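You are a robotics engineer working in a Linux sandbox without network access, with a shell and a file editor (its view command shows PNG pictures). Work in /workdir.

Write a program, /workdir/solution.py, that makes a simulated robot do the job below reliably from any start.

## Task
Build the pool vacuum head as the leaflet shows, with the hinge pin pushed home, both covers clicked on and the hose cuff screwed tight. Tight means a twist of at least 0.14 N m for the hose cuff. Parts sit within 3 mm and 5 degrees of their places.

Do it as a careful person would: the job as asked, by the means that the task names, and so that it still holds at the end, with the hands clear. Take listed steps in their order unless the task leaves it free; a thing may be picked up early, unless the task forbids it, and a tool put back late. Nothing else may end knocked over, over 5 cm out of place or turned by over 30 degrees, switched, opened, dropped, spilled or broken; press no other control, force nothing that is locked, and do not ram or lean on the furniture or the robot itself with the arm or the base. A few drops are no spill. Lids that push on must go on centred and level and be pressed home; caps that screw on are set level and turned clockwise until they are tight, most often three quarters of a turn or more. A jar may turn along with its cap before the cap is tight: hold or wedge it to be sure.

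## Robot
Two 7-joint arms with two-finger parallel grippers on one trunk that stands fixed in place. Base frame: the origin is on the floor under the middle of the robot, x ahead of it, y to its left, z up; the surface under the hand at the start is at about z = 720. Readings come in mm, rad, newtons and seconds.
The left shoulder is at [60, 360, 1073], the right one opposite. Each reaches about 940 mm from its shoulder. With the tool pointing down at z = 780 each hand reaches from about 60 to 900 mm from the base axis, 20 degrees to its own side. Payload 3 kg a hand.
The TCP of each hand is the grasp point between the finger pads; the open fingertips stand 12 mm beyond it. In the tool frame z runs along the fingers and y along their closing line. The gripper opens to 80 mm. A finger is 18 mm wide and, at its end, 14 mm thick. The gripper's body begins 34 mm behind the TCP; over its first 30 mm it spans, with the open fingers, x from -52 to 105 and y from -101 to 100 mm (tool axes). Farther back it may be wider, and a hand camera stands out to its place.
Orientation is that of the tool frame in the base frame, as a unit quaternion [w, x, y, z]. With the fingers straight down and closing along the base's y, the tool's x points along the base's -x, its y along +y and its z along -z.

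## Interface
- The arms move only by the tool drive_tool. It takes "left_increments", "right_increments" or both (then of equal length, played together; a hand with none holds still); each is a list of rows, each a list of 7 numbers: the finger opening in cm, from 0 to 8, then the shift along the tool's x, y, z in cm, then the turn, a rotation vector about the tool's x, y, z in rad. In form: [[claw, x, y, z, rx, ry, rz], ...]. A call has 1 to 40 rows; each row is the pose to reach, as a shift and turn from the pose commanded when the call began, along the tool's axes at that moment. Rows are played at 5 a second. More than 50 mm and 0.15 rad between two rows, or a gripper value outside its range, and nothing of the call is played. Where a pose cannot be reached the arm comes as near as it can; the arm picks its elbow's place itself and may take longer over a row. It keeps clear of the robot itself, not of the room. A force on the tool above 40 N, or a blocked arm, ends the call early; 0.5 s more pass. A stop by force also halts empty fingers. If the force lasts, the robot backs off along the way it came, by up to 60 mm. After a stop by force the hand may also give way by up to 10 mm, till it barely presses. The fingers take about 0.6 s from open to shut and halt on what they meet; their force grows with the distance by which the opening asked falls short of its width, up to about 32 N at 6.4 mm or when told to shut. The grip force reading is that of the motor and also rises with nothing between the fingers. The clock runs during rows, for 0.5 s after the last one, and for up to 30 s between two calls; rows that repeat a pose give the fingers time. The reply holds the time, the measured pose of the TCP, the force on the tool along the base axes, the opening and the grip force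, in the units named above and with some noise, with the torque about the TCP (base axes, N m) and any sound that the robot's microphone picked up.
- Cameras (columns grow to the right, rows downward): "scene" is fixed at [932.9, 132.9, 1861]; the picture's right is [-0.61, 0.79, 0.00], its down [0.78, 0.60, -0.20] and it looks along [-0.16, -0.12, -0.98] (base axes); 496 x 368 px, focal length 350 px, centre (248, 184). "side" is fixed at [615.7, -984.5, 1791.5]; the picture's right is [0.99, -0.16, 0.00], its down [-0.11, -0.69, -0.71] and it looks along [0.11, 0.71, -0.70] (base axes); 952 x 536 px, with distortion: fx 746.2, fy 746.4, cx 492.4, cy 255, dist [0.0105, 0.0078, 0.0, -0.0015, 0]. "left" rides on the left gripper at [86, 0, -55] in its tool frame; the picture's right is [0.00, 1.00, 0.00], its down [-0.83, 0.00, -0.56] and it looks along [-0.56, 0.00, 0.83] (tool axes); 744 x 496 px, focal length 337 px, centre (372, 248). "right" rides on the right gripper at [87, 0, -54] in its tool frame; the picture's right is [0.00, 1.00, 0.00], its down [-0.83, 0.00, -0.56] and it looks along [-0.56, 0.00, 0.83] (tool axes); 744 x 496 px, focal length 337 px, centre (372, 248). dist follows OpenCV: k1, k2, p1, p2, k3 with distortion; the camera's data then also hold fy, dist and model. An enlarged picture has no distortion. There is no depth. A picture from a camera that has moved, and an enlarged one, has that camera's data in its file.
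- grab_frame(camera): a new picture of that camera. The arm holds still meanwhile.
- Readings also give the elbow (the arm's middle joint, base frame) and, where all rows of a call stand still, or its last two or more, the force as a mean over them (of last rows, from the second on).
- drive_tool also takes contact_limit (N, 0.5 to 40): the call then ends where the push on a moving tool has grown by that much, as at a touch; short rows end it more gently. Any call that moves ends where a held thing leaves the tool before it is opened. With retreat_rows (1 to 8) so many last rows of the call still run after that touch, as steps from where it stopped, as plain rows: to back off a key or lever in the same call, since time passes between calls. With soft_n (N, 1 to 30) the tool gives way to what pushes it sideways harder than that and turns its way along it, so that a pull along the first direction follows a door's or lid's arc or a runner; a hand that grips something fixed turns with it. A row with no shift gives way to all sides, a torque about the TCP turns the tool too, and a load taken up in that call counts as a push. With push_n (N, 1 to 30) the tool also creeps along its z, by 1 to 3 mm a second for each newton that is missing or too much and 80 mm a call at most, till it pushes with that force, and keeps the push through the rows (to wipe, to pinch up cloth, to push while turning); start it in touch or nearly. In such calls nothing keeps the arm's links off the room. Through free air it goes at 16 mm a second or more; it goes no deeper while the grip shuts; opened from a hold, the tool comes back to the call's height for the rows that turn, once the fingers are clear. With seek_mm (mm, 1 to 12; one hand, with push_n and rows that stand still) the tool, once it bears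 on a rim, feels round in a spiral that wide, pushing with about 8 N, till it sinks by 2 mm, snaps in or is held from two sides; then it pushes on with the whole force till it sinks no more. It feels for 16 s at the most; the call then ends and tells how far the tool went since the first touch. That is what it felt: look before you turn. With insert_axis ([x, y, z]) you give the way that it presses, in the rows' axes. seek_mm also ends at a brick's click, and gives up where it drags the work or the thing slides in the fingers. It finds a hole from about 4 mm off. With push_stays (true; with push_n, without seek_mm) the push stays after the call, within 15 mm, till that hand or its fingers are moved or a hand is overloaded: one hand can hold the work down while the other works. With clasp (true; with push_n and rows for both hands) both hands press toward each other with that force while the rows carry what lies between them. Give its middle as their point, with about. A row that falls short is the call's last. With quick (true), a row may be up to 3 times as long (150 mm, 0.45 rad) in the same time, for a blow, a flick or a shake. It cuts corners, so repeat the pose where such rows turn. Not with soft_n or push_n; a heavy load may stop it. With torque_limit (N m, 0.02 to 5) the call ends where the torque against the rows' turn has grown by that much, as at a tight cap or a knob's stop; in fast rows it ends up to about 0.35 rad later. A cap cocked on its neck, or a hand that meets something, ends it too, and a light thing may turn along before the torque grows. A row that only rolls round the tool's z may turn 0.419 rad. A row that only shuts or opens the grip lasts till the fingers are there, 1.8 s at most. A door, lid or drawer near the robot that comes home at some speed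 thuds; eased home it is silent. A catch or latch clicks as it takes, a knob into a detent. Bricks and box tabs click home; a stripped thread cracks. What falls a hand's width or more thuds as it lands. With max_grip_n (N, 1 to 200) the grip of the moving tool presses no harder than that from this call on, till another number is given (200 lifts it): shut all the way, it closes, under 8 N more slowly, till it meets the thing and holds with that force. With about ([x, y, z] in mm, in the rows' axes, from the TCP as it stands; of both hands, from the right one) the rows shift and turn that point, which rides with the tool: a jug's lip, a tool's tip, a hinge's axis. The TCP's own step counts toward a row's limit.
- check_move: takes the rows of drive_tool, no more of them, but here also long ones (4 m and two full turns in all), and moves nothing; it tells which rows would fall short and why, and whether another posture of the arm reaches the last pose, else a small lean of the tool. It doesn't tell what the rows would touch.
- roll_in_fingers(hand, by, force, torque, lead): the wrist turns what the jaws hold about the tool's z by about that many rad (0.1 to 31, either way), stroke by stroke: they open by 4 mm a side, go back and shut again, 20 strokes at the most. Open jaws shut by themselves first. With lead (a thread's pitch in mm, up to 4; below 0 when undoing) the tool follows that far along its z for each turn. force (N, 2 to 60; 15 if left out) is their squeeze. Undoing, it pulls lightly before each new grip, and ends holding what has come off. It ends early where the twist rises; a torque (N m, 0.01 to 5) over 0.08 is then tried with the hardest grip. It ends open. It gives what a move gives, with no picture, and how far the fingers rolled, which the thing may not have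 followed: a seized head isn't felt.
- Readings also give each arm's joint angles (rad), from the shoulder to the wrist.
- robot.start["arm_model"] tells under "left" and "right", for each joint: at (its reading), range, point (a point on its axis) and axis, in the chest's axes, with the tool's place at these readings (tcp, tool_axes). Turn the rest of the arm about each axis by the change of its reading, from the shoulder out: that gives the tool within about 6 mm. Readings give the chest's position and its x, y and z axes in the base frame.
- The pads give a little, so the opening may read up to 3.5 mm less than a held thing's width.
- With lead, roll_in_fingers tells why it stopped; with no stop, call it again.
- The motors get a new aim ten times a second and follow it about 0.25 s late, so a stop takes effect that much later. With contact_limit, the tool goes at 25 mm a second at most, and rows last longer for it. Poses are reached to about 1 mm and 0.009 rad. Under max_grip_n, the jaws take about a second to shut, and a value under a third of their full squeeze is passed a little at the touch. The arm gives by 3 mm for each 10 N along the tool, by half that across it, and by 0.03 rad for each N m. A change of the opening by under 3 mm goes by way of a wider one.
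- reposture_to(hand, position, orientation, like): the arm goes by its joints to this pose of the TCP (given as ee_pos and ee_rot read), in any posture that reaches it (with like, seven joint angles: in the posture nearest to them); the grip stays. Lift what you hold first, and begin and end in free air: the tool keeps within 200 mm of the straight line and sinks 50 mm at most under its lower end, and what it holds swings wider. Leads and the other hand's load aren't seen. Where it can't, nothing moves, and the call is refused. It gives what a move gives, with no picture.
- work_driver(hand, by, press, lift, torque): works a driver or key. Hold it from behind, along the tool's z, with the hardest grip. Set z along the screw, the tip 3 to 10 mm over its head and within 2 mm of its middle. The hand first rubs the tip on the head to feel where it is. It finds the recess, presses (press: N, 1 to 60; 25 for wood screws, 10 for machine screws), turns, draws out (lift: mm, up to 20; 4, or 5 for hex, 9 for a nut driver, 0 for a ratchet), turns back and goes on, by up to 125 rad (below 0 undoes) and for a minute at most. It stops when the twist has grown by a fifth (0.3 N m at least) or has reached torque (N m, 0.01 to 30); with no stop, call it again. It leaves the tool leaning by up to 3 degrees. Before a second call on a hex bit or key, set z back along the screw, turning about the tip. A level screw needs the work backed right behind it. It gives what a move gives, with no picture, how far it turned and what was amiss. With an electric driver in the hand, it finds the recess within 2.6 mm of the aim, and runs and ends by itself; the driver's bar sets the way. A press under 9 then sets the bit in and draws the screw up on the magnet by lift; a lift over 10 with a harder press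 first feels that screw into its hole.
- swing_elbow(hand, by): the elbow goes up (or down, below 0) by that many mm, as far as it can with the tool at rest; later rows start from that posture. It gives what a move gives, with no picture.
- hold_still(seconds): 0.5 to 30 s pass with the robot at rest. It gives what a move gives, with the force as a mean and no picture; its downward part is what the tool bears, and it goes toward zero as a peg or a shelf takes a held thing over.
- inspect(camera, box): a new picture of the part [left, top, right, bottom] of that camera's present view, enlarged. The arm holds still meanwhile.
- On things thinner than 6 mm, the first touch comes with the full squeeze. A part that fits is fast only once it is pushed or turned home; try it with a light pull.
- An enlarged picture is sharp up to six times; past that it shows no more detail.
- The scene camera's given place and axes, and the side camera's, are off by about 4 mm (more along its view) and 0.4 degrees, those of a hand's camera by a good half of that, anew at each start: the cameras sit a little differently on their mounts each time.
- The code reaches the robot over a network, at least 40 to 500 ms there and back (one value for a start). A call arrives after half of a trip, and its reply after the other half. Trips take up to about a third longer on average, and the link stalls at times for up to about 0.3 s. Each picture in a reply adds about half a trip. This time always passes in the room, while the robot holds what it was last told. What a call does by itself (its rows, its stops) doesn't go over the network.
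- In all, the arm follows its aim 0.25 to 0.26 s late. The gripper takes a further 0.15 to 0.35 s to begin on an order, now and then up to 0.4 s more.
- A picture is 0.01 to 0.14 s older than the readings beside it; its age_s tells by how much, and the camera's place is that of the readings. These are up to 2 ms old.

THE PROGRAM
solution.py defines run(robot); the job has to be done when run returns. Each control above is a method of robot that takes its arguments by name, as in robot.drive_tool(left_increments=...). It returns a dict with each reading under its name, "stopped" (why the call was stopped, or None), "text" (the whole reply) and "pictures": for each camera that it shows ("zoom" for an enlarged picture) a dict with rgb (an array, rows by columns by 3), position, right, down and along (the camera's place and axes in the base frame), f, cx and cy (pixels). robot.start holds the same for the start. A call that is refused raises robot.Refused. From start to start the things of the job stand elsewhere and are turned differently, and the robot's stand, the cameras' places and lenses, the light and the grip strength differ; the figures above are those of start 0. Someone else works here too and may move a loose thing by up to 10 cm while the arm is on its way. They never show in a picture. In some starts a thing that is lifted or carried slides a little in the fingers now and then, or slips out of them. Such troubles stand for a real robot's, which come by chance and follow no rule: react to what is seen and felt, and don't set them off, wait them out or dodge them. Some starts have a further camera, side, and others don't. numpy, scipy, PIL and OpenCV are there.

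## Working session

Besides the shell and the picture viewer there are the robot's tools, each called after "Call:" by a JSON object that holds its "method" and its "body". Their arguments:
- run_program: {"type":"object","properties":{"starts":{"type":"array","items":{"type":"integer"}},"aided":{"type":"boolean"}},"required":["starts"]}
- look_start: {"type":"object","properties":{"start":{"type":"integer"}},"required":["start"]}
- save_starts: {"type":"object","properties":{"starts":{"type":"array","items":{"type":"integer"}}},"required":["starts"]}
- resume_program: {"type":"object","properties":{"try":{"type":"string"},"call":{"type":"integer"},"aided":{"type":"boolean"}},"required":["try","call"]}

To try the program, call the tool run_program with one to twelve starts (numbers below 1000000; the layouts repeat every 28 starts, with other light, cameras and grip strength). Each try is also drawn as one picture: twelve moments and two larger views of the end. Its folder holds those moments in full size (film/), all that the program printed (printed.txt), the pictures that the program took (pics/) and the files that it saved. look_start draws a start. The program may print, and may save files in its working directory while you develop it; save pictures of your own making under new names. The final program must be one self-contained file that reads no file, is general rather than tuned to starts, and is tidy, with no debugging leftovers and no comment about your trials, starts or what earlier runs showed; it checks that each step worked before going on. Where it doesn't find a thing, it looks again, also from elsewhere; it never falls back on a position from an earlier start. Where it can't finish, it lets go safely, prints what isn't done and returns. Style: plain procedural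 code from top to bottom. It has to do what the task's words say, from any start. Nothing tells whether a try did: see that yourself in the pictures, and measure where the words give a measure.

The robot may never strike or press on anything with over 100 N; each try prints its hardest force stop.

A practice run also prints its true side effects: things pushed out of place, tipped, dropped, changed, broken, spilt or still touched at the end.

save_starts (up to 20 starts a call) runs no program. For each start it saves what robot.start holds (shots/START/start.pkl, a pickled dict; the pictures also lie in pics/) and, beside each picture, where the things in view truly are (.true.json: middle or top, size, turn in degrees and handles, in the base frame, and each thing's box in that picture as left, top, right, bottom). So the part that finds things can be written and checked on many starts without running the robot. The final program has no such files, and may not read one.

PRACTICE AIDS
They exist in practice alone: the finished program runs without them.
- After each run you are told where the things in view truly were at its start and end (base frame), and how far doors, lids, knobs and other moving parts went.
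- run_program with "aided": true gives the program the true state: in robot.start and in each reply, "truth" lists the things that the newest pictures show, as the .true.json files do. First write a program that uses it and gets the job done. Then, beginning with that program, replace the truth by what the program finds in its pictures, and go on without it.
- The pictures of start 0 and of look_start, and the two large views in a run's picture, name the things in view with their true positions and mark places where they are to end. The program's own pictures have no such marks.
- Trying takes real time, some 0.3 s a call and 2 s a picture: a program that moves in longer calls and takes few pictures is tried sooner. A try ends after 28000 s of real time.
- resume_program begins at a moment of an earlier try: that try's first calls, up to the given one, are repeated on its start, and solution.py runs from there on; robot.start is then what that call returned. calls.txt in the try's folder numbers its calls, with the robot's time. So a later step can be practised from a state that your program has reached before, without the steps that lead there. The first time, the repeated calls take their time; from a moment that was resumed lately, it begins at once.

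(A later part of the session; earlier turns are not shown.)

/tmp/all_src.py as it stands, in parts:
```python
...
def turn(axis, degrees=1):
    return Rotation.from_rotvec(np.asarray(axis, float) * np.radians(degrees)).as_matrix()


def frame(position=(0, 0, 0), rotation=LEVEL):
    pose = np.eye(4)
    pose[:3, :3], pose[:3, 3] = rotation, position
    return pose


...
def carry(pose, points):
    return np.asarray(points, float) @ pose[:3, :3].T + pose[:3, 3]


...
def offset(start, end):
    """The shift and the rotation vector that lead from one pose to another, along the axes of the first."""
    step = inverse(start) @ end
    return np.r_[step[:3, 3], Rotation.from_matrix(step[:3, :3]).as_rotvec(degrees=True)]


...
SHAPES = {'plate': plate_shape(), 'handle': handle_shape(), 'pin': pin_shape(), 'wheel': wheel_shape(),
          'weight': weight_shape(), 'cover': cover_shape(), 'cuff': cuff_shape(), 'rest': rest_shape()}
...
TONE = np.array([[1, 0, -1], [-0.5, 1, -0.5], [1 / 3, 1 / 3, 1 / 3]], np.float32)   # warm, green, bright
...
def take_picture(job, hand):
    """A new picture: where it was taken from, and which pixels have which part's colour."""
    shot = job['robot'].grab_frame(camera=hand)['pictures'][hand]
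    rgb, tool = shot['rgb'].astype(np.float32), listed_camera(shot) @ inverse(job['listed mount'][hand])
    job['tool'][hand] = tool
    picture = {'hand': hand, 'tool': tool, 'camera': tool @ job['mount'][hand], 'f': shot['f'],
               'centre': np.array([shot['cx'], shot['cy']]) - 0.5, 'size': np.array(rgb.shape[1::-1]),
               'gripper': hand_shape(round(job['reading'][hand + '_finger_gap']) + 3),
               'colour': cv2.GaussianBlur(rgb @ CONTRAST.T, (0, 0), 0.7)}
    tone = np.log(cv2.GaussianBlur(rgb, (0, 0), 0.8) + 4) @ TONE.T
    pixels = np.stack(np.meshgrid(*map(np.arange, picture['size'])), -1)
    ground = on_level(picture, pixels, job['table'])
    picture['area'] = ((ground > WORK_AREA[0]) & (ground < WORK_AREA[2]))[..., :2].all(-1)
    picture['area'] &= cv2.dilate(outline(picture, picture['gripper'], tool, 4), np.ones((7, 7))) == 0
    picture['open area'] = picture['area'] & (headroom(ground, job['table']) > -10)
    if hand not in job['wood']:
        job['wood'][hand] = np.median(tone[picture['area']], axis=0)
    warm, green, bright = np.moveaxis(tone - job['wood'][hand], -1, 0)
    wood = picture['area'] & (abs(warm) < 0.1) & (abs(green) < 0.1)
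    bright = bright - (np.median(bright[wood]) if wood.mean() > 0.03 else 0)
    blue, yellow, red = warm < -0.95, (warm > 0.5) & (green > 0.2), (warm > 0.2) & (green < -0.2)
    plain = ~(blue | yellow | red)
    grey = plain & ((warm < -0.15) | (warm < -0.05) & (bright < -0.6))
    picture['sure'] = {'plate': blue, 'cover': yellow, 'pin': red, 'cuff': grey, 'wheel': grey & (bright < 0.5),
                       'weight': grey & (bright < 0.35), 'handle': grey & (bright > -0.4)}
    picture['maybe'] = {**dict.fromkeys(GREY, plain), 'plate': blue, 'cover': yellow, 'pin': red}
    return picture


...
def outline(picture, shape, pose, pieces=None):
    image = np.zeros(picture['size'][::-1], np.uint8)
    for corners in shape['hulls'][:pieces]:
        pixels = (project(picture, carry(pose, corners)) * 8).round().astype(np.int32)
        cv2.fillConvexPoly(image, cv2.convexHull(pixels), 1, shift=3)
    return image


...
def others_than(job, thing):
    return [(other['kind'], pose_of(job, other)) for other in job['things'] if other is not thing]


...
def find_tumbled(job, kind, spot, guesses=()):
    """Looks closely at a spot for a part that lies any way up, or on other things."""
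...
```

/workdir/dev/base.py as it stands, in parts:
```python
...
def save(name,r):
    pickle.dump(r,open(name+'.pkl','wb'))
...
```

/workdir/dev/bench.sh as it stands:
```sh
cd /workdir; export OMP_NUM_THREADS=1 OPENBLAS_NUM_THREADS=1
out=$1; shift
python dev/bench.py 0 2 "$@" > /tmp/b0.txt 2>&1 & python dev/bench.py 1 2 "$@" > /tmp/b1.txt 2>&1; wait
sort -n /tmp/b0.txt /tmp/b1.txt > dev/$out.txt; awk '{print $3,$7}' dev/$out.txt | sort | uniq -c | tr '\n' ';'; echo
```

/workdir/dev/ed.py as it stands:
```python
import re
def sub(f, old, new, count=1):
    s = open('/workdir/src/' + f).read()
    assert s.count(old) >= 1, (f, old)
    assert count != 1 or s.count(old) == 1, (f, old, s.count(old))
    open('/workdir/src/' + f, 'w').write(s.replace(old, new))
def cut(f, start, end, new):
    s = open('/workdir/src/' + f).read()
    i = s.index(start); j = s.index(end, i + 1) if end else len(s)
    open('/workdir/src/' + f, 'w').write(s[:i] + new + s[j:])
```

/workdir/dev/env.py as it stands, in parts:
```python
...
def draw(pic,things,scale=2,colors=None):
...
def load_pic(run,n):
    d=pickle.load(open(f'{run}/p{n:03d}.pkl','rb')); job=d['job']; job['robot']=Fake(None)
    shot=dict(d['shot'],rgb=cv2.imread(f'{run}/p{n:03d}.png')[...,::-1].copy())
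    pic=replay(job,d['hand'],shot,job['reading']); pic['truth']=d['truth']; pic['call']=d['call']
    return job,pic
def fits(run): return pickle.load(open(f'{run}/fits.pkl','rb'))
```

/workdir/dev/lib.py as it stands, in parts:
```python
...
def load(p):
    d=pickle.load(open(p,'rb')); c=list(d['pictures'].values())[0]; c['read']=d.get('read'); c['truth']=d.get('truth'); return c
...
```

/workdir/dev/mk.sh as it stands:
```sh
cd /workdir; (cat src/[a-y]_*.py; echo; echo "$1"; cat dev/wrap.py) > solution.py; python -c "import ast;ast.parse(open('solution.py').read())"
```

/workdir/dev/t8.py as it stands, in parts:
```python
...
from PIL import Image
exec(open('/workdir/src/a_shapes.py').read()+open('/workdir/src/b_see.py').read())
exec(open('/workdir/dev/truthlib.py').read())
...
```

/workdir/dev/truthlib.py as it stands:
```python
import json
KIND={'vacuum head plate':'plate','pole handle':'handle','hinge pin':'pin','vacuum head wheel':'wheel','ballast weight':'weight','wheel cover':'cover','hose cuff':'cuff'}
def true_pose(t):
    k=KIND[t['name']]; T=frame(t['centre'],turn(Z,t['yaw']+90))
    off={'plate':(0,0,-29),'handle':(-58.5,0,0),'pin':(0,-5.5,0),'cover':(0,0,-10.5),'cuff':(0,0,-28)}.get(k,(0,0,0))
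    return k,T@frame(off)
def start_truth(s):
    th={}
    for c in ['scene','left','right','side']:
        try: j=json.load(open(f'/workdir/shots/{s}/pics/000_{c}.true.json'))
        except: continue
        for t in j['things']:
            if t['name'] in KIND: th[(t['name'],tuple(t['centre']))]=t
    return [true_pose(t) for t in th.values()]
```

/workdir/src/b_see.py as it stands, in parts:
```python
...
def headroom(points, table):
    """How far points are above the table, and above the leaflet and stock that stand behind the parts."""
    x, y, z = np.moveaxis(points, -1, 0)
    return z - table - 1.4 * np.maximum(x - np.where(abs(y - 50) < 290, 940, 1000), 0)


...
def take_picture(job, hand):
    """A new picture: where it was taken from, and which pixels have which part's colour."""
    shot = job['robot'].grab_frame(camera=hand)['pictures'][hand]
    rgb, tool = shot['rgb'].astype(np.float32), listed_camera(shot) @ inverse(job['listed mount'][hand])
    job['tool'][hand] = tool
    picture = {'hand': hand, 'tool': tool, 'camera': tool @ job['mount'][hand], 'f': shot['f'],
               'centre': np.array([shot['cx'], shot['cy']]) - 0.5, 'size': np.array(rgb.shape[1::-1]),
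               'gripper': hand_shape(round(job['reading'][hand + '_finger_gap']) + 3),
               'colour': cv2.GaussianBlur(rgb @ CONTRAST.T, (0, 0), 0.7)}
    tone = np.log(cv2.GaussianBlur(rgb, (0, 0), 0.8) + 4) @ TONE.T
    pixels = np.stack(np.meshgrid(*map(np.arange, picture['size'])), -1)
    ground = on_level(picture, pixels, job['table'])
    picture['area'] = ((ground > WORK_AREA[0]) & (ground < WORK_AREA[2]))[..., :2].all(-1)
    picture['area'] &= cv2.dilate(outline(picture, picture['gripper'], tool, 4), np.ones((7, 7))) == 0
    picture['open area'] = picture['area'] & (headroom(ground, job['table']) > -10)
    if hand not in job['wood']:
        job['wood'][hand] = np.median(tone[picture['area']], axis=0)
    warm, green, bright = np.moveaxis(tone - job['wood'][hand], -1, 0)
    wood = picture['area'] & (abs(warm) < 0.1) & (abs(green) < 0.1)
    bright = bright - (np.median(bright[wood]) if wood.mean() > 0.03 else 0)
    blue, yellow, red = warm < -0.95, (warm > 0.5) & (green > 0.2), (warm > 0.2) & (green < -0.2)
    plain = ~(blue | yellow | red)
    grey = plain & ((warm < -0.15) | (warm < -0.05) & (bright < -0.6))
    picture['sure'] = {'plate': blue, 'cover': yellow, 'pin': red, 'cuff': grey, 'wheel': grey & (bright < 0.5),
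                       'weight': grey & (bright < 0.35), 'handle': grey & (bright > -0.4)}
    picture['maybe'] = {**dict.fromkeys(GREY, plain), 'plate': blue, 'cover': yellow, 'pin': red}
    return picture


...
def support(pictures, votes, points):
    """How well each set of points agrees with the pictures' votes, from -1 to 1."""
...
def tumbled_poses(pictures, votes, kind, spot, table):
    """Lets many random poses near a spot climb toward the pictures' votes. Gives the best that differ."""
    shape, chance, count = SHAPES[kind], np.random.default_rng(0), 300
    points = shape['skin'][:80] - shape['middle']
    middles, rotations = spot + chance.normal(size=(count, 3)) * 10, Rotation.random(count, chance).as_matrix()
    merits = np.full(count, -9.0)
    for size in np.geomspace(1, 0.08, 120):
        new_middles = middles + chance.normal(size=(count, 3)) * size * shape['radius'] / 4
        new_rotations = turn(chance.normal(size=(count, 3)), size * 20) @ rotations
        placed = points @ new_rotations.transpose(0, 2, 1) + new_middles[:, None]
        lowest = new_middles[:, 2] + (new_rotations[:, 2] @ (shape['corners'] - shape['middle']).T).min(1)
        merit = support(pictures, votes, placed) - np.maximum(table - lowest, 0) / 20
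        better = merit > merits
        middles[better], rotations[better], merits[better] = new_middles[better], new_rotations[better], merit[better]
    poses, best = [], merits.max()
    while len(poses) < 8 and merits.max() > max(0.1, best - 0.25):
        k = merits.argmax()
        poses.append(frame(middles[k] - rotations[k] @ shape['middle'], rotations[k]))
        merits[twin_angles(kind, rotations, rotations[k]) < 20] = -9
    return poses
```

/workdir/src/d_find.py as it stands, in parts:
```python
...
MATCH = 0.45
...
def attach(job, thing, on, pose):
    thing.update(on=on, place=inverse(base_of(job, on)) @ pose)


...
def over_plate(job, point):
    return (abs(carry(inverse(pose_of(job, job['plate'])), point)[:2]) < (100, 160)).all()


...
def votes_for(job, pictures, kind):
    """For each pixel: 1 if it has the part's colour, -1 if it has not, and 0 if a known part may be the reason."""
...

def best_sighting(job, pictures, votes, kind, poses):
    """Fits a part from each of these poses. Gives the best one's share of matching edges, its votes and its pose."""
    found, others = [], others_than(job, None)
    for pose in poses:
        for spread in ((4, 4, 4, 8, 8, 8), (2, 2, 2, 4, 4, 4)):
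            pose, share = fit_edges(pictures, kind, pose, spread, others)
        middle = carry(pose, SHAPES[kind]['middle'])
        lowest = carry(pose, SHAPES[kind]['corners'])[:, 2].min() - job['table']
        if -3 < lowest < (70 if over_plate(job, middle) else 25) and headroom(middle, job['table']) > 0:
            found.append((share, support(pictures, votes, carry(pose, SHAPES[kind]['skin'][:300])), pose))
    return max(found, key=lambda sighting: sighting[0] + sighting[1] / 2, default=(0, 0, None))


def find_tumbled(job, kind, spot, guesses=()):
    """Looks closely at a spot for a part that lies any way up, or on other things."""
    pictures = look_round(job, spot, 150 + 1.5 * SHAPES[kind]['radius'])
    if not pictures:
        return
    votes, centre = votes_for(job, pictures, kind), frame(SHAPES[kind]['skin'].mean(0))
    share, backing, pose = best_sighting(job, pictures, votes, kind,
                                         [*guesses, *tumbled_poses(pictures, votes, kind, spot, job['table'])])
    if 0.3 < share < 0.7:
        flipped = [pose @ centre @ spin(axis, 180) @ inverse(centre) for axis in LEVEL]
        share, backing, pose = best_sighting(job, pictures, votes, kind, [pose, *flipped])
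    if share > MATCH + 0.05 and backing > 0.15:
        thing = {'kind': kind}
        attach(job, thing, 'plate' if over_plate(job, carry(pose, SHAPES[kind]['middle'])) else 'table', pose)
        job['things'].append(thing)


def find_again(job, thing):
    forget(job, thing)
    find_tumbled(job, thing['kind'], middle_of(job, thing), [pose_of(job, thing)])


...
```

```bash
cd /workdir; cat dev/env.py; cat > /tmp/d.py <<'EOF'
exec(open('/workdir/dev/env.py').read())
cases=pickle.load(open('/workdir/dev/cases.pkl','rb'))
c=cases[int(sys.argv[1])]; loaded=[load_pic(c['run'],n) for n in c['ns']]; job=loaded[0][0]; job.setdefault('rest',[])
print(c['truth'], c['spot'], [ (t['kind'],t['on']) for t in job['things']])
pics=[p for _,p in loaded]
look_round=lambda *a: pics
_fe=fit_edges; tries=[]
def fit_edges(*a,**k):
    r=_fe(*a,**k); tries.append(r); return r
others=others_than(job,None)
find_tumbled(job,c['kind'],c['spot'])
for p,s in tries[1::2]: print('%.2f'%s, offset(np.eye(4),p).round(1), p[:3,2].round(2))
best=max(tries[1::2],key=lambda t:t[1])[0]
ims=[draw(p,[{'kind':c['kind'],'pose':best,'others':others,'c':(0,255,0)}],1) for p in pics]
while len(ims)<4: ims.append(ims[0]*0)
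Image.fromarray(np.vstack([np.hstack(ims[:2]),np.hstack(ims[2:4])])).save('/workdir/m0.png')
EOF
python /tmp/d.py 102
```

```text
import pickle,time,json,sys,glob,os
from PIL import Image
SRC=''.join(open(f).read() for f in sorted(glob.glob('/workdir/src/[a-y]_*.py')))
exec(compile(SRC,'/tmp/all_src.py','exec')); open('/tmp/all_src.py','w').write(SRC)
exec(open('/workdir/dev/truthlib.py').read())
np.set_printoptions(suppress=True,precision=2,linewidth=200)
def given(shot): return frame(shot['position'],Rotation.from_matrix(np.c_[shot['right'],shot['down'],shot['along']]).as_matrix())
class Fake:
    def __init__(s,start): s.start=start
    def grab_frame(s,camera): return {'pictures':{camera:s.shot}}
def replay(job,hand,shot,read):
    job['robot'].shot=shot; job['reading']=read; p=take_picture(job,hand); p['rgb']=shot['rgb']; return p
def draw(pic,things,scale=2,colors=None):
    im=cv2.resize(np.ascontiguousarray(pic['rgb']),None,fx=scale,fy=scale,interpolation=cv2.INTER_CUBIC)
    for i,t in enumerate(things):
        pts,_=visible_edges(pic,t['kind'],t['pose'],t.get('others',[]))
        c=t.get('c',(0,255,0))
        for u,v in ((project(pic,carry(t['pose'],pts))+0.5)*scale-0.5): cv2.circle(im,(int(u*8+.5),int(v*8+.5)),6,c,-1,cv2.LINE_AA,3)
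        if 'label' in t and len(pts):
            u,v=project(pic,carry(t['pose'],SHAPES[t['kind']]['middle']))*scale; cv2.putText(im,t['label'],(int(u),int(v)),0,.45,(255,255,0),1,cv2.LINE_AA)
    return im
def err(kind,pose,truths):
    best=None
    m=SHAPES[kind]['middle']
    for k,T in truths:
        if k!=kind: continue
        d=carry(pose,m)-carry(T,m)
        if kind in AXES: a=np.degrees(np.arccos(min(1,abs((pose[:3,:3]@AXES[kind])@(T[:3,:3]@AXES[kind])))))
        else: a=min(apart(pose@t,T)[1] for t in TWINS[kind])
        if best is None or np.linalg.norm(d)<np.linalg.norm(best[0]): best=(d,a)
    return best
def load_pic(run,n):
    d=pickle.load(open(f'{run}/p{n:03d}.pkl','rb')); job=d['job']; job['robot']=Fake(None)
    shot=dict(d['shot'],rgb=cv2.imread(f'{run}/p{n:03d}.png')[...,::-1].copy())
    pic=replay(job,d['hand'],shot,job['reading']); pic['truth']=d['truth']; pic['call']=d['call']
    return job,pic
def fits(run): return pickle.load(open(f'{run}/fits.pkl','rb'))
{'name': 'wheel cover', 'centre': [665.0, -109.0, 775.0], 'size': [92.0, 172.0, 21.0], 'yaw': -91.0, 'tilt': 5, 'foot_top_z': [758.0, 792.0]} [ 649.  -104.   727.7] [('plate', 'table'), ('cuff', 'table'), ('weight', 'plate'), ('weight', 'plate'), ('pin', 'plate'), ('wheel', 'plate'), ('wheel', 'plate'), ('cover', 'table'), ('wheel', 'plate'), ('wheel', 'plate'), ('weight', 'plate'), ('weight', 'plate'), ('handle', 'plate')]
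0.55 [ 665.4 -109.7  768.5  176.5   -1.4   -3.6] [-0.04 -0.06 -1.  ]
0.12 [ 654.8 -105.5  761.8  -63.5    0.5  -18.8] [0.17 0.88 0.45]
0.18 [ 665.3 -106.9  761.8    2.1  138.1  102.8] [ 0.12  0.95 -0.28]
0.56 [ 665.4 -109.7  768.5   -1.4 -177.6    5.4] [-0.04 -0.06 -1.  ]
0.19 [ 680.3 -100.2  739.    -8.   -12.7  176.8] [-0.09 -0.14  0.99]
0.17 [ 665.6 -102.   761.8  -24.4 -150.9   92.6] [-0.16 -0.87 -0.46]
0.22 [652.7 -96.7 762.  119.8  -9.4   2.5] [-0.04 -0.86 -0.5 ]
0.51 [ 665.1 -109.9  764.4    3.5    5.2  178.9] [0.04 0.06 1.  ]
0.55 [ 665.4 -109.7  768.5  176.5   -1.4   -3.6] [-0.04 -0.06 -1.  ]
0.51 [ 665.1 -109.9  764.4   -3.3    2.3   -0.9] [0.04 0.06 1.  ]
0.34 [ 656.3 -109.8  764.8    3.2    5.1  178.9] [0.04 0.06 1.  ]
0.37 [ 656.5 -109.6  768.9   -1.6 -177.8    5.3] [-0.04 -0.06 -1.  ]
```

View /workdir/m0.png

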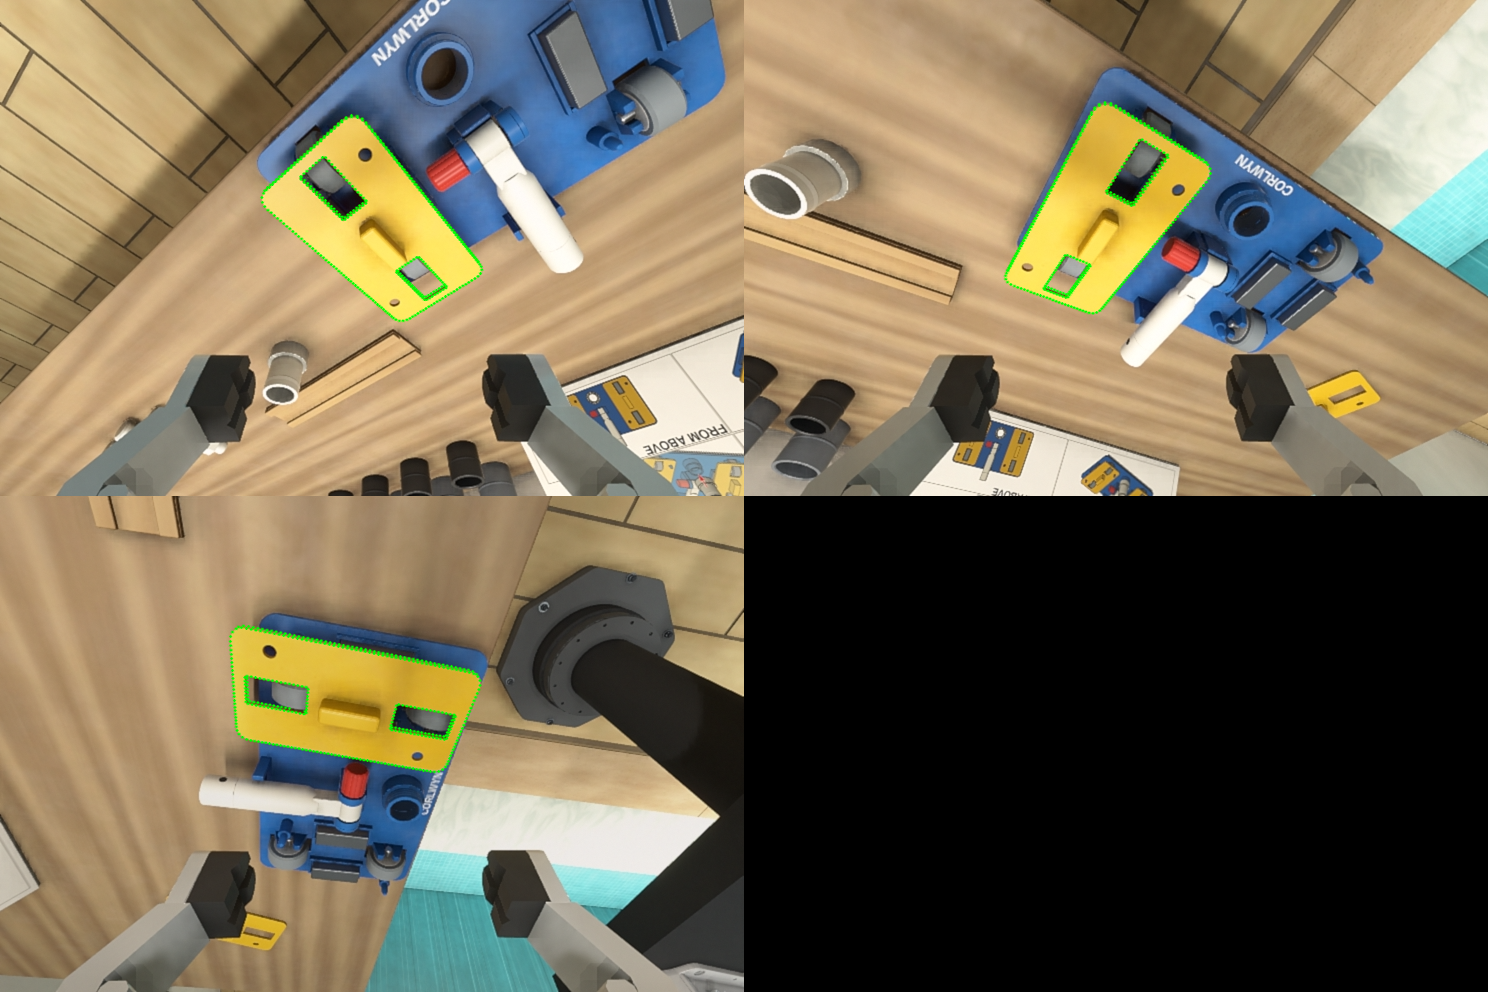

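```bash
cd /workdir; cat > /tmp/e.py <<'EOF'
exec(open('/workdir/dev/ed.py').read())
cut('d_find.py', 'def best_sighting', 'def find_again', '''def find_tumbled(job, kind, spot, guesses=()):
    """Looks closely at a spot for a part that lies any way up, or on other things."""
    pictures, others = look_round(job, spot, 150 + 1.5 * SHAPES[kind]['radius']), others_than(job, None)
    if not pictures:
        return
    votes, found = votes_for(job, pictures, kind), []
    for pose in [*guesses, *tumbled_poses(pictures, votes, kind, spot, job['table'])]:
        for spread in ((4, 4, 4, 8, 8, 8), (2, 2, 2, 4, 4, 4)):
            pose, share = fit_edges(pictures, kind, pose, spread, others)
        middle = carry(pose, SHAPES[kind]['middle'])
        lowest = carry(pose, SHAPES[kind]['corners'])[:, 2].min() - job['table']
        if -3 < lowest < (70 if over_plate(job, middle) else 25) and headroom(middle, job['table']) > 0:
            found.append((share, support(pictures, votes, carry(pose, SHAPES[kind]['skin'][:300])), pose))
    share, backing, pose = max(found, key=lambda sighting: sighting[0] + sighting[1] / 2, default=(0, 0, None))
    if share > MATCH + 0.05 and backing > 0.15:
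        thing = {'kind': kind}
        attach(job, thing, 'plate' if over_plate(job, carry(pose, SHAPES[kind]['middle'])) else 'table', pose)
        job['things'].append(thing)


''')
sub('b_see.py', """        better = merit > merits
""", """        if kind == 'cover':   # it falls flat, and would look much the same upside down
            merit -= new_rotations[:, 2, 2] < 0.3
        better = merit > merits
""")
EOF
python /tmp/e.py; sh dev/bench.sh bench2 102 103 104; cat dev/bench2.txt
for k in cover handle pin wheel weight cuff plate; do for on in table plate; do echo -n "$k $on: "; cat runs/028*/log.txt runs/027*/log.txt | grep " $k $on OK share" | grep -o "[0-9.]*\*" | tr -d '*' | python -c "
import sys,numpy as np
a=np.array([float(x) for x in sys.stdin]); print(len(a), np.percentile(a,[0,2,10,50]).round(2) if len(a) else '')"; done; done; grep " cover " dev/bench1.txt
```

```text
      1 cover GOOD;      2 cover miss;
102 030_start7 cover 121 was False miss best 0.33 12s
103 030_start7 cover 124 was False GOOD err 0.7 share 0.53 11s
104 030_start7 cover 131 was False miss best 0.46 11s
cover table: 150 [0.64 0.7  0.78 0.88]
cover plate: 93 [0.56 0.64 0.66 0.76]
handle table: 51 [0.78 0.81 0.82 0.84]
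handle plate: 107 [0.73 0.75 0.77 0.8 ]
pin table: 53 [0.65 0.71 0.74 0.85]
pin plate: 128 [0.57 0.59 0.65 0.74]
wheel table: 222 [0.64 0.68 0.74 0.81]
wheel plate: 304 [0.56 0.58 0.66 0.77]
weight table: 304 [0.5  0.59 0.74 0.9 ]
weight plate: 232 [0.67 0.73 0.78 0.89]
cuff table: 81 [0.74 0.77 0.82 0.9 ]
cuff plate: 45 [0.71 0.73 0.78 0.85]
plate table: 1736 [0.47 0.58 0.65 0.82]
plate plate: 0 
0 022_start0 cover 117 was True GOOD err 1.6 share 0.86 5s
65 027_start20 cover 118 was False GOOD err 1.5 share 0.70 5s
67 027_start20 cover 123 was False GOOD err 1.4 share 0.66 6s
68 027_start20 cover 125 was False GOOD err 1.6 share 0.80 8s
69 027_start20 cover 128 was False none best 0.30 5s
70 027_start20 cover 130 was False none best 0.29 1s
102 030_start7 cover 121 was False WRONG err 17.0 share 0.55 12s
103 030_start7 cover 124 was False WRONG err 16.8 share 0.58 13s
104 030_start7 cover 131 was False miss best 0.50 12s
```

```bash
cd /workdir; cat > /tmp/d.py <<'EOF'
exec(open('/workdir/dev/env.py').read())
cases=pickle.load(open('/workdir/dev/cases.pkl','rb'))
c=cases[int(sys.argv[1])]; loaded=[load_pic(c['run'],n) for n in c['ns']]; job=loaded[0][0]; job.setdefault('rest',[])
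pics=[p for _,p in loaded]; kind=c['kind']
votes=votes_for(job,pics,kind); others=others_than(job,None)
poses=tumbled_poses(pics,votes,kind,c['spot'],job['table'])
sk=SHAPES[kind]['skin'][:300]
for p in poses: print(offset(np.eye(4),p).round(1), round(support(pics,votes,carry(p,sk)),2))
T=frame([665.1,-109.9,764.4],turn([-3.3,2.3,-.9]))
print('true',support(pics,votes,carry(T,sk)))
for p in pics: print(fit_edges([p],kind,T,(2,2,2,4,4,4),others)[1])
ims=[]
for p,v in zip(pics,votes):
    p['rgb']=(p['rgb']*0.4+(v[...,None]+1)*70).astype(np.uint8); ims.append(draw(p,[{'kind':kind,'pose':T,'others':others,'c':(0,255,0)}],1))
while len(ims)<4: ims.append(ims[0]*0)
Image.fromarray(np.vstack([np.hstack(ims[:2]),np.hstack(ims[2:4])])).save('/workdir/m0.png')
EOF
python /tmp/d.py 102
```

```text
[644.7 -98.  766.  -65.1  15.7 -20.8] 0.59
[ 680.  -101.7  745.3  -21.7   -1.2 -173.7] 0.59
[ 638.4 -109.3  797.5  -36.1   43.5   30.8] 0.52
[ 671.3 -104.5  753.7  -12.6  -35.7 -167.5] 0.54
[668.1 -91.5 769.4  -2.5  92.5 148.6] 0.46
[ 676.2 -104.   742.   -17.1    8.3  169.3] 0.5
[ 633.5 -106.5  806.6  -13.7   70.9   13.5] 0.34
[ 635.2 -107.4  796.7  -66.3   18.2   33.7] 0.41
true 0.52777773
0.3276955602536998
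0.6127659574468085
0.6082004555808656
```

View /workdir/m0.png

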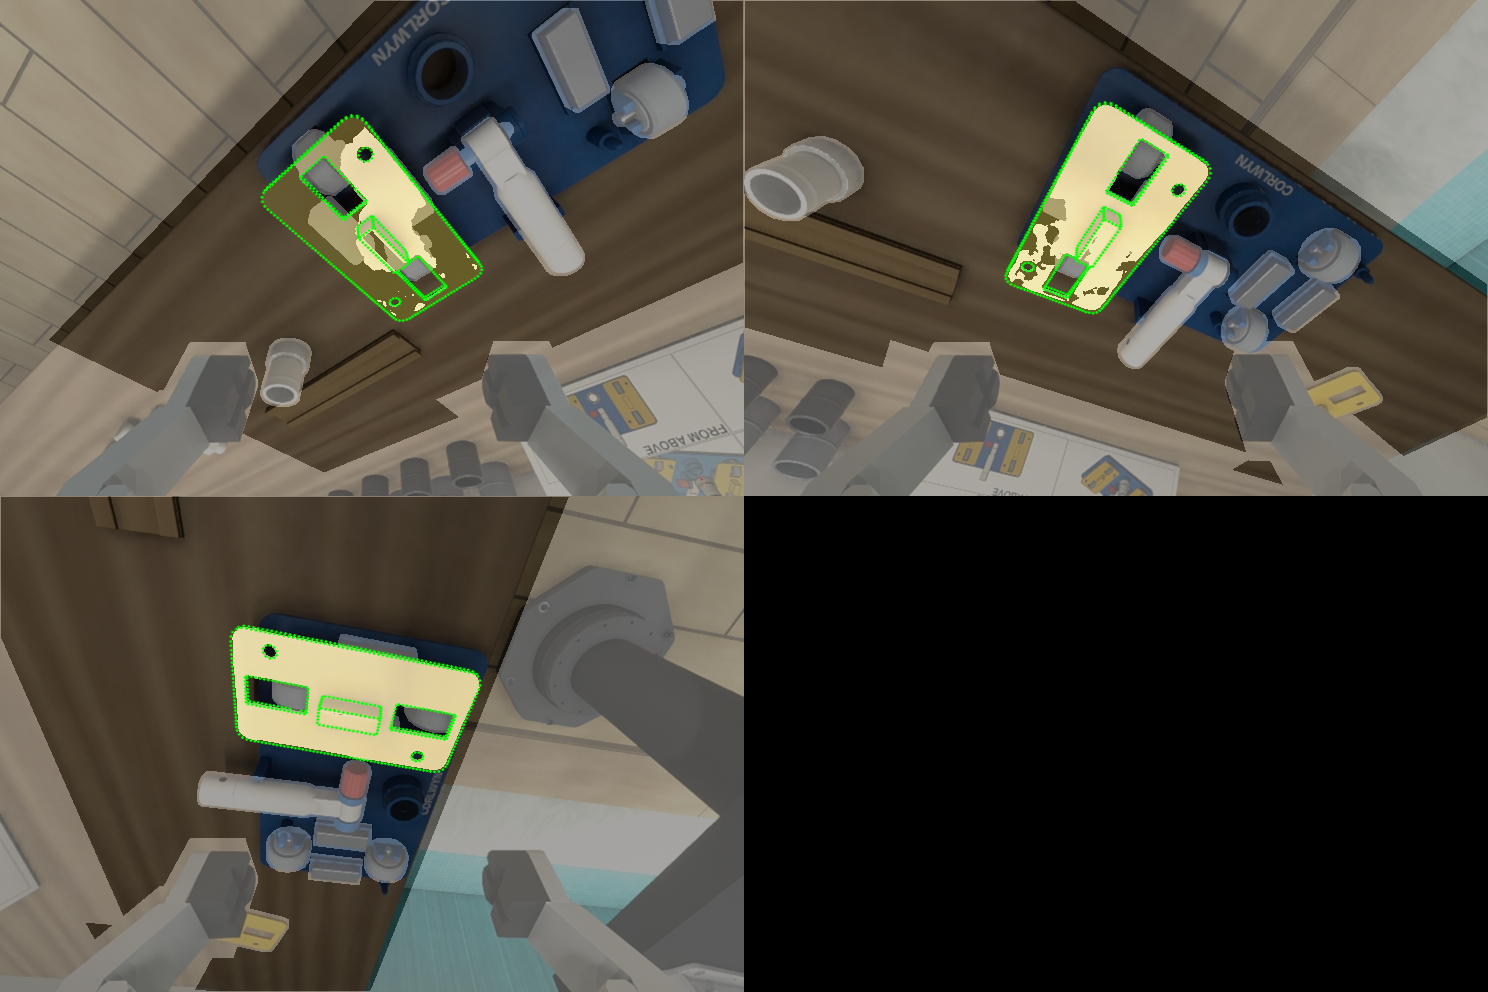

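```bash
cd /workdir; cat > dev/colours.py <<'EOF'
exec(open('/workdir/dev/env.py').read())
rng=np.random.default_rng(0); data={}; worst=[]
runs=sorted(glob.glob('/workdir/runs/02[678]_*')+glob.glob('/workdir/runs/030_*'))
for run in runs:
    try: F=fits(run)
    except Exception: continue
    for kind in ('cover','pin','plate'):
        sel=[f for f in F if f['ok'] and f['kind']==kind]
        for k in rng.permutation(len(sel))[:6]:
            f=sel[k]; n=f['n'][rng.integers(len(f['n']))]
            job,pic=load_pic(run,n)
            tone=np.log(cv2.GaussianBlur(pic['rgb'].astype(np.float32),(0,0),0.8)+4)@TONE.T-job['wood'][pic['hand']]
            m=outline(pic,SHAPES[kind],f['pose'])
            m=cv2.erode(m,np.ones((5,5)))>0
            oth=cv2.dilate(outline(pic,pic['gripper'],pic['tool'],4),np.ones((15,15)))
            for kk,pp in f['others']:
                if kk!='plate' and not (kind=='cover' and kk in('wheel','weight')): oth|=cv2.dilate(outline(pic,SHAPES[kk],pp),np.ones((7,7)))
            m&=oth==0
            if m.sum()<100: continue
            t=tone[m]; data.setdefault(kind,[]).append(t[rng.integers(len(t),size=500)])
            worst.append((pic['sure'][kind][m].mean(),kind,run[14:],n))
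            allk=cv2.dilate((oth|outline(pic,SHAPES[kind],f['pose'])|outline(pic,SHAPES['plate'],job['plate']['place'])),np.ones((9,9)))
            w=pic['open area']&(allk==0)
            if w.sum()>1000: t=tone[w]; data.setdefault('bg',[]).append(t[rng.integers(len(t),size=500)])
pickle.dump((data,worst),open('/tmp/colours.pkl','wb'))
img=np.full((800,1000,3),255,np.uint8)
for kind,c in (('bg',(120,120,120)),('plate',(0,0,255)),('pin',(255,0,0)),('cover',(200,170,0))):
    t=np.vstack(data[kind]); u=(t[:,0]*200+550).astype(int).clip(0,999); v=(400-t[:,1]*300).astype(int).clip(0,799); img[v,u]=c
for x in np.arange(-2.5,2.3,0.5): cv2.line(img,(int(x*200+550),0),(int(x*200+550),799),(0,200,0),1); cv2.putText(img,'%.1f'%x,(int(x*200+550),790),0,.5,(0,0,0))
for y in np.arange(-1.2,1.3,0.2): cv2.line(img,(0,int(400-y*300)),(999,int(400-y*300)),(0,200,0),1); cv2.putText(img,'%.1f'%y,(0,int(400-y*300)),0,.5,(0,0,0))
Image.fromarray(img).save('/workdir/m0.png')
for kind in ('cover','pin','plate'): print(kind,len([w for w in worst if w[1]==kind]),[(round(float(w[0]),2),w[2],w[3]) for w in sorted(worst) if w[1]==kind][:8])
EOF
time python dev/colours.py
```

```text
cover 180 [(0.46, '027_start4', 107), (0.67, '027_start20', 45), (0.69, '028_start1009', 137), (0.75, '028_start1033', 121), (0.76, '030_start2', 244), (0.78, '027_start11', 88), (0.78, '027_start11', 90), (0.78, '027_start11', 89)]
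pin 177 [(0.52, '028_start1024', 163), (0.66, '028_start1034', 97), (0.67, '027_start4', 80), (0.67, '027_start4', 106), (0.68, '030_start1008', 128), (0.68, '030_start3', 152), (0.68, '027_start12', 80), (0.68, '028_start1029', 112)]
plate 180 [(0.76, '030_start7', 144), (0.82, '028_start1009', 113), (0.83, '028_start1030', 87), (0.84, '030_start2', 243), (0.84, '027_start17', 97), (0.84, '030_start2', 194), (0.84, '030_start1008', 139), (0.85, '028_start1029', 97)]
real	1m1.825s
user	0m53.458s
sys	0m6.404s
```

View /workdir/m0.png

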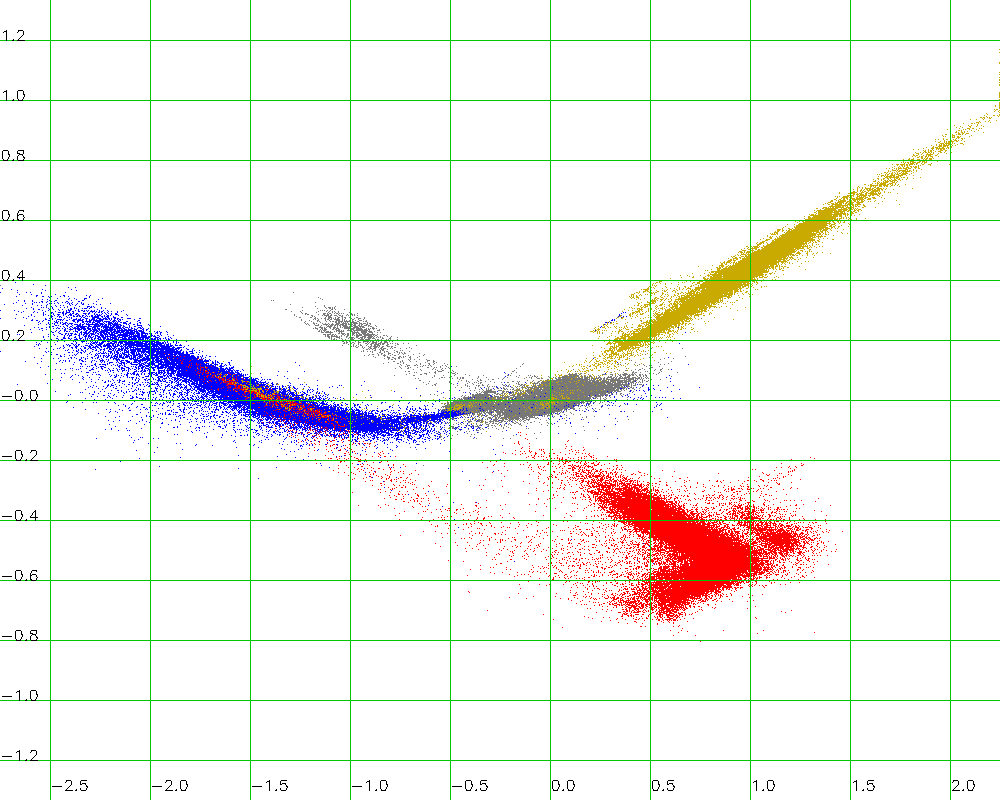

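```bash
cd /workdir; cat > /tmp/e.py <<'EOF'
exec(open('/workdir/dev/ed.py').read())
sub('b_see.py', "blue, yellow, red = warm < -0.95, (warm > 0.5) & (green > 0.2), (warm > 0.2) & (green < -0.2)",
 "blue, yellow, red = warm < -0.95, (warm > 0.2) & (green > 0.14), (warm > -0.1) & (green < -0.17)")
sub('b_see.py', "'plate': blue, 'cover': yellow, 'pin': red}\n    return picture", "'plate': warm < -0.7, 'cover': yellow, 'pin': red}\n    return picture")
EOF
python /tmp/e.py; python dev/colours.py; sh dev/bench.sh bench2; awk '{print $3,$7}' dev/bench1.txt | sort | uniq -c | tr '\n' ';'; echo; join <(awk '{print $1,$2,$3,$7,$9,$11}' dev/bench1.txt | sort) <(awk '{print $1,$7,$9,$11}' dev/bench2.txt | sort) | awk '{split($0,a," "); n=0; for(i=4;i<=NF;i++) if($i ~ /^[A-Za-z]+$/) v[n++]=$i; if (v[0]!=v[1] || $3=="cover") print}'
```

```text
cover 180 [(0.68, '027_start20', 45), (0.96, '027_start18', 108), (0.96, '028_start1028', 98), (0.96, '028_start1028', 113), (0.96, '028_start1031', 102), (0.96, '028_start1030', 94), (0.96, '028_start1009', 129), (0.96, '027_start17', 98)]
pin 177 [(0.56, '028_start1024', 163), (0.69, '028_start1034', 97), (0.69, '027_start4', 80), (0.7, '027_start4', 106), (0.7, '030_start3', 152), (0.7, '028_start1029', 112), (0.7, '030_start1008', 128), (0.7, '027_start17', 85)]
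plate 180 [(0.76, '030_start7', 144), (0.82, '028_start1009', 113), (0.83, '028_start1030', 87), (0.84, '030_start2', 243), (0.84, '027_start17', 97), (0.84, '030_start2', 194), (0.84, '030_start1008', 139), (0.85, '028_start1029', 97)]
      8 cover GOOD;      1 cover none;      6 cuff GOOD;      5 cuff miss;      7 cuff none;      6 handle GOOD;      3 pin GOOD;      1 weight GOOD;      6 weight miss;      2 weight none;      9 wheel miss;      3 wheel none;
      4 cover GOOD;      2 cover WRONG;      1 cover miss;      2 cover none;      6 cuff GOOD;      5 cuff miss;      7 cuff none;      6 handle GOOD;      3 pin GOOD;      1 weight GOOD;      6 weight miss;      2 weight none;      9 wheel miss;      3 wheel none;
0 022_start0 cover GOOD 1.6 0.86 GOOD 1.6 0.86
102 030_start7 cover WRONG 17.0 0.55 GOOD 0.8 0.70
103 030_start7 cover WRONG 16.8 0.58 GOOD 0.8 0.62
104 030_start7 cover miss 0.50 GOOD 0.8 0.71
65 027_start20 cover GOOD 1.5 0.70 GOOD 1.5 0.70
67 027_start20 cover GOOD 1.4 0.66 GOOD 1.4 0.66
68 027_start20 cover GOOD 1.6 0.80 GOOD 1.6 0.80
69 027_start20 cover none 0.30 GOOD 1.4 0.73
70 027_start20 cover none 0.29 none 0.20
```

```bash
cd /workdir; sh dev/mk.sh; grep -c "_DROP=" solution.py
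```

```text
0
```

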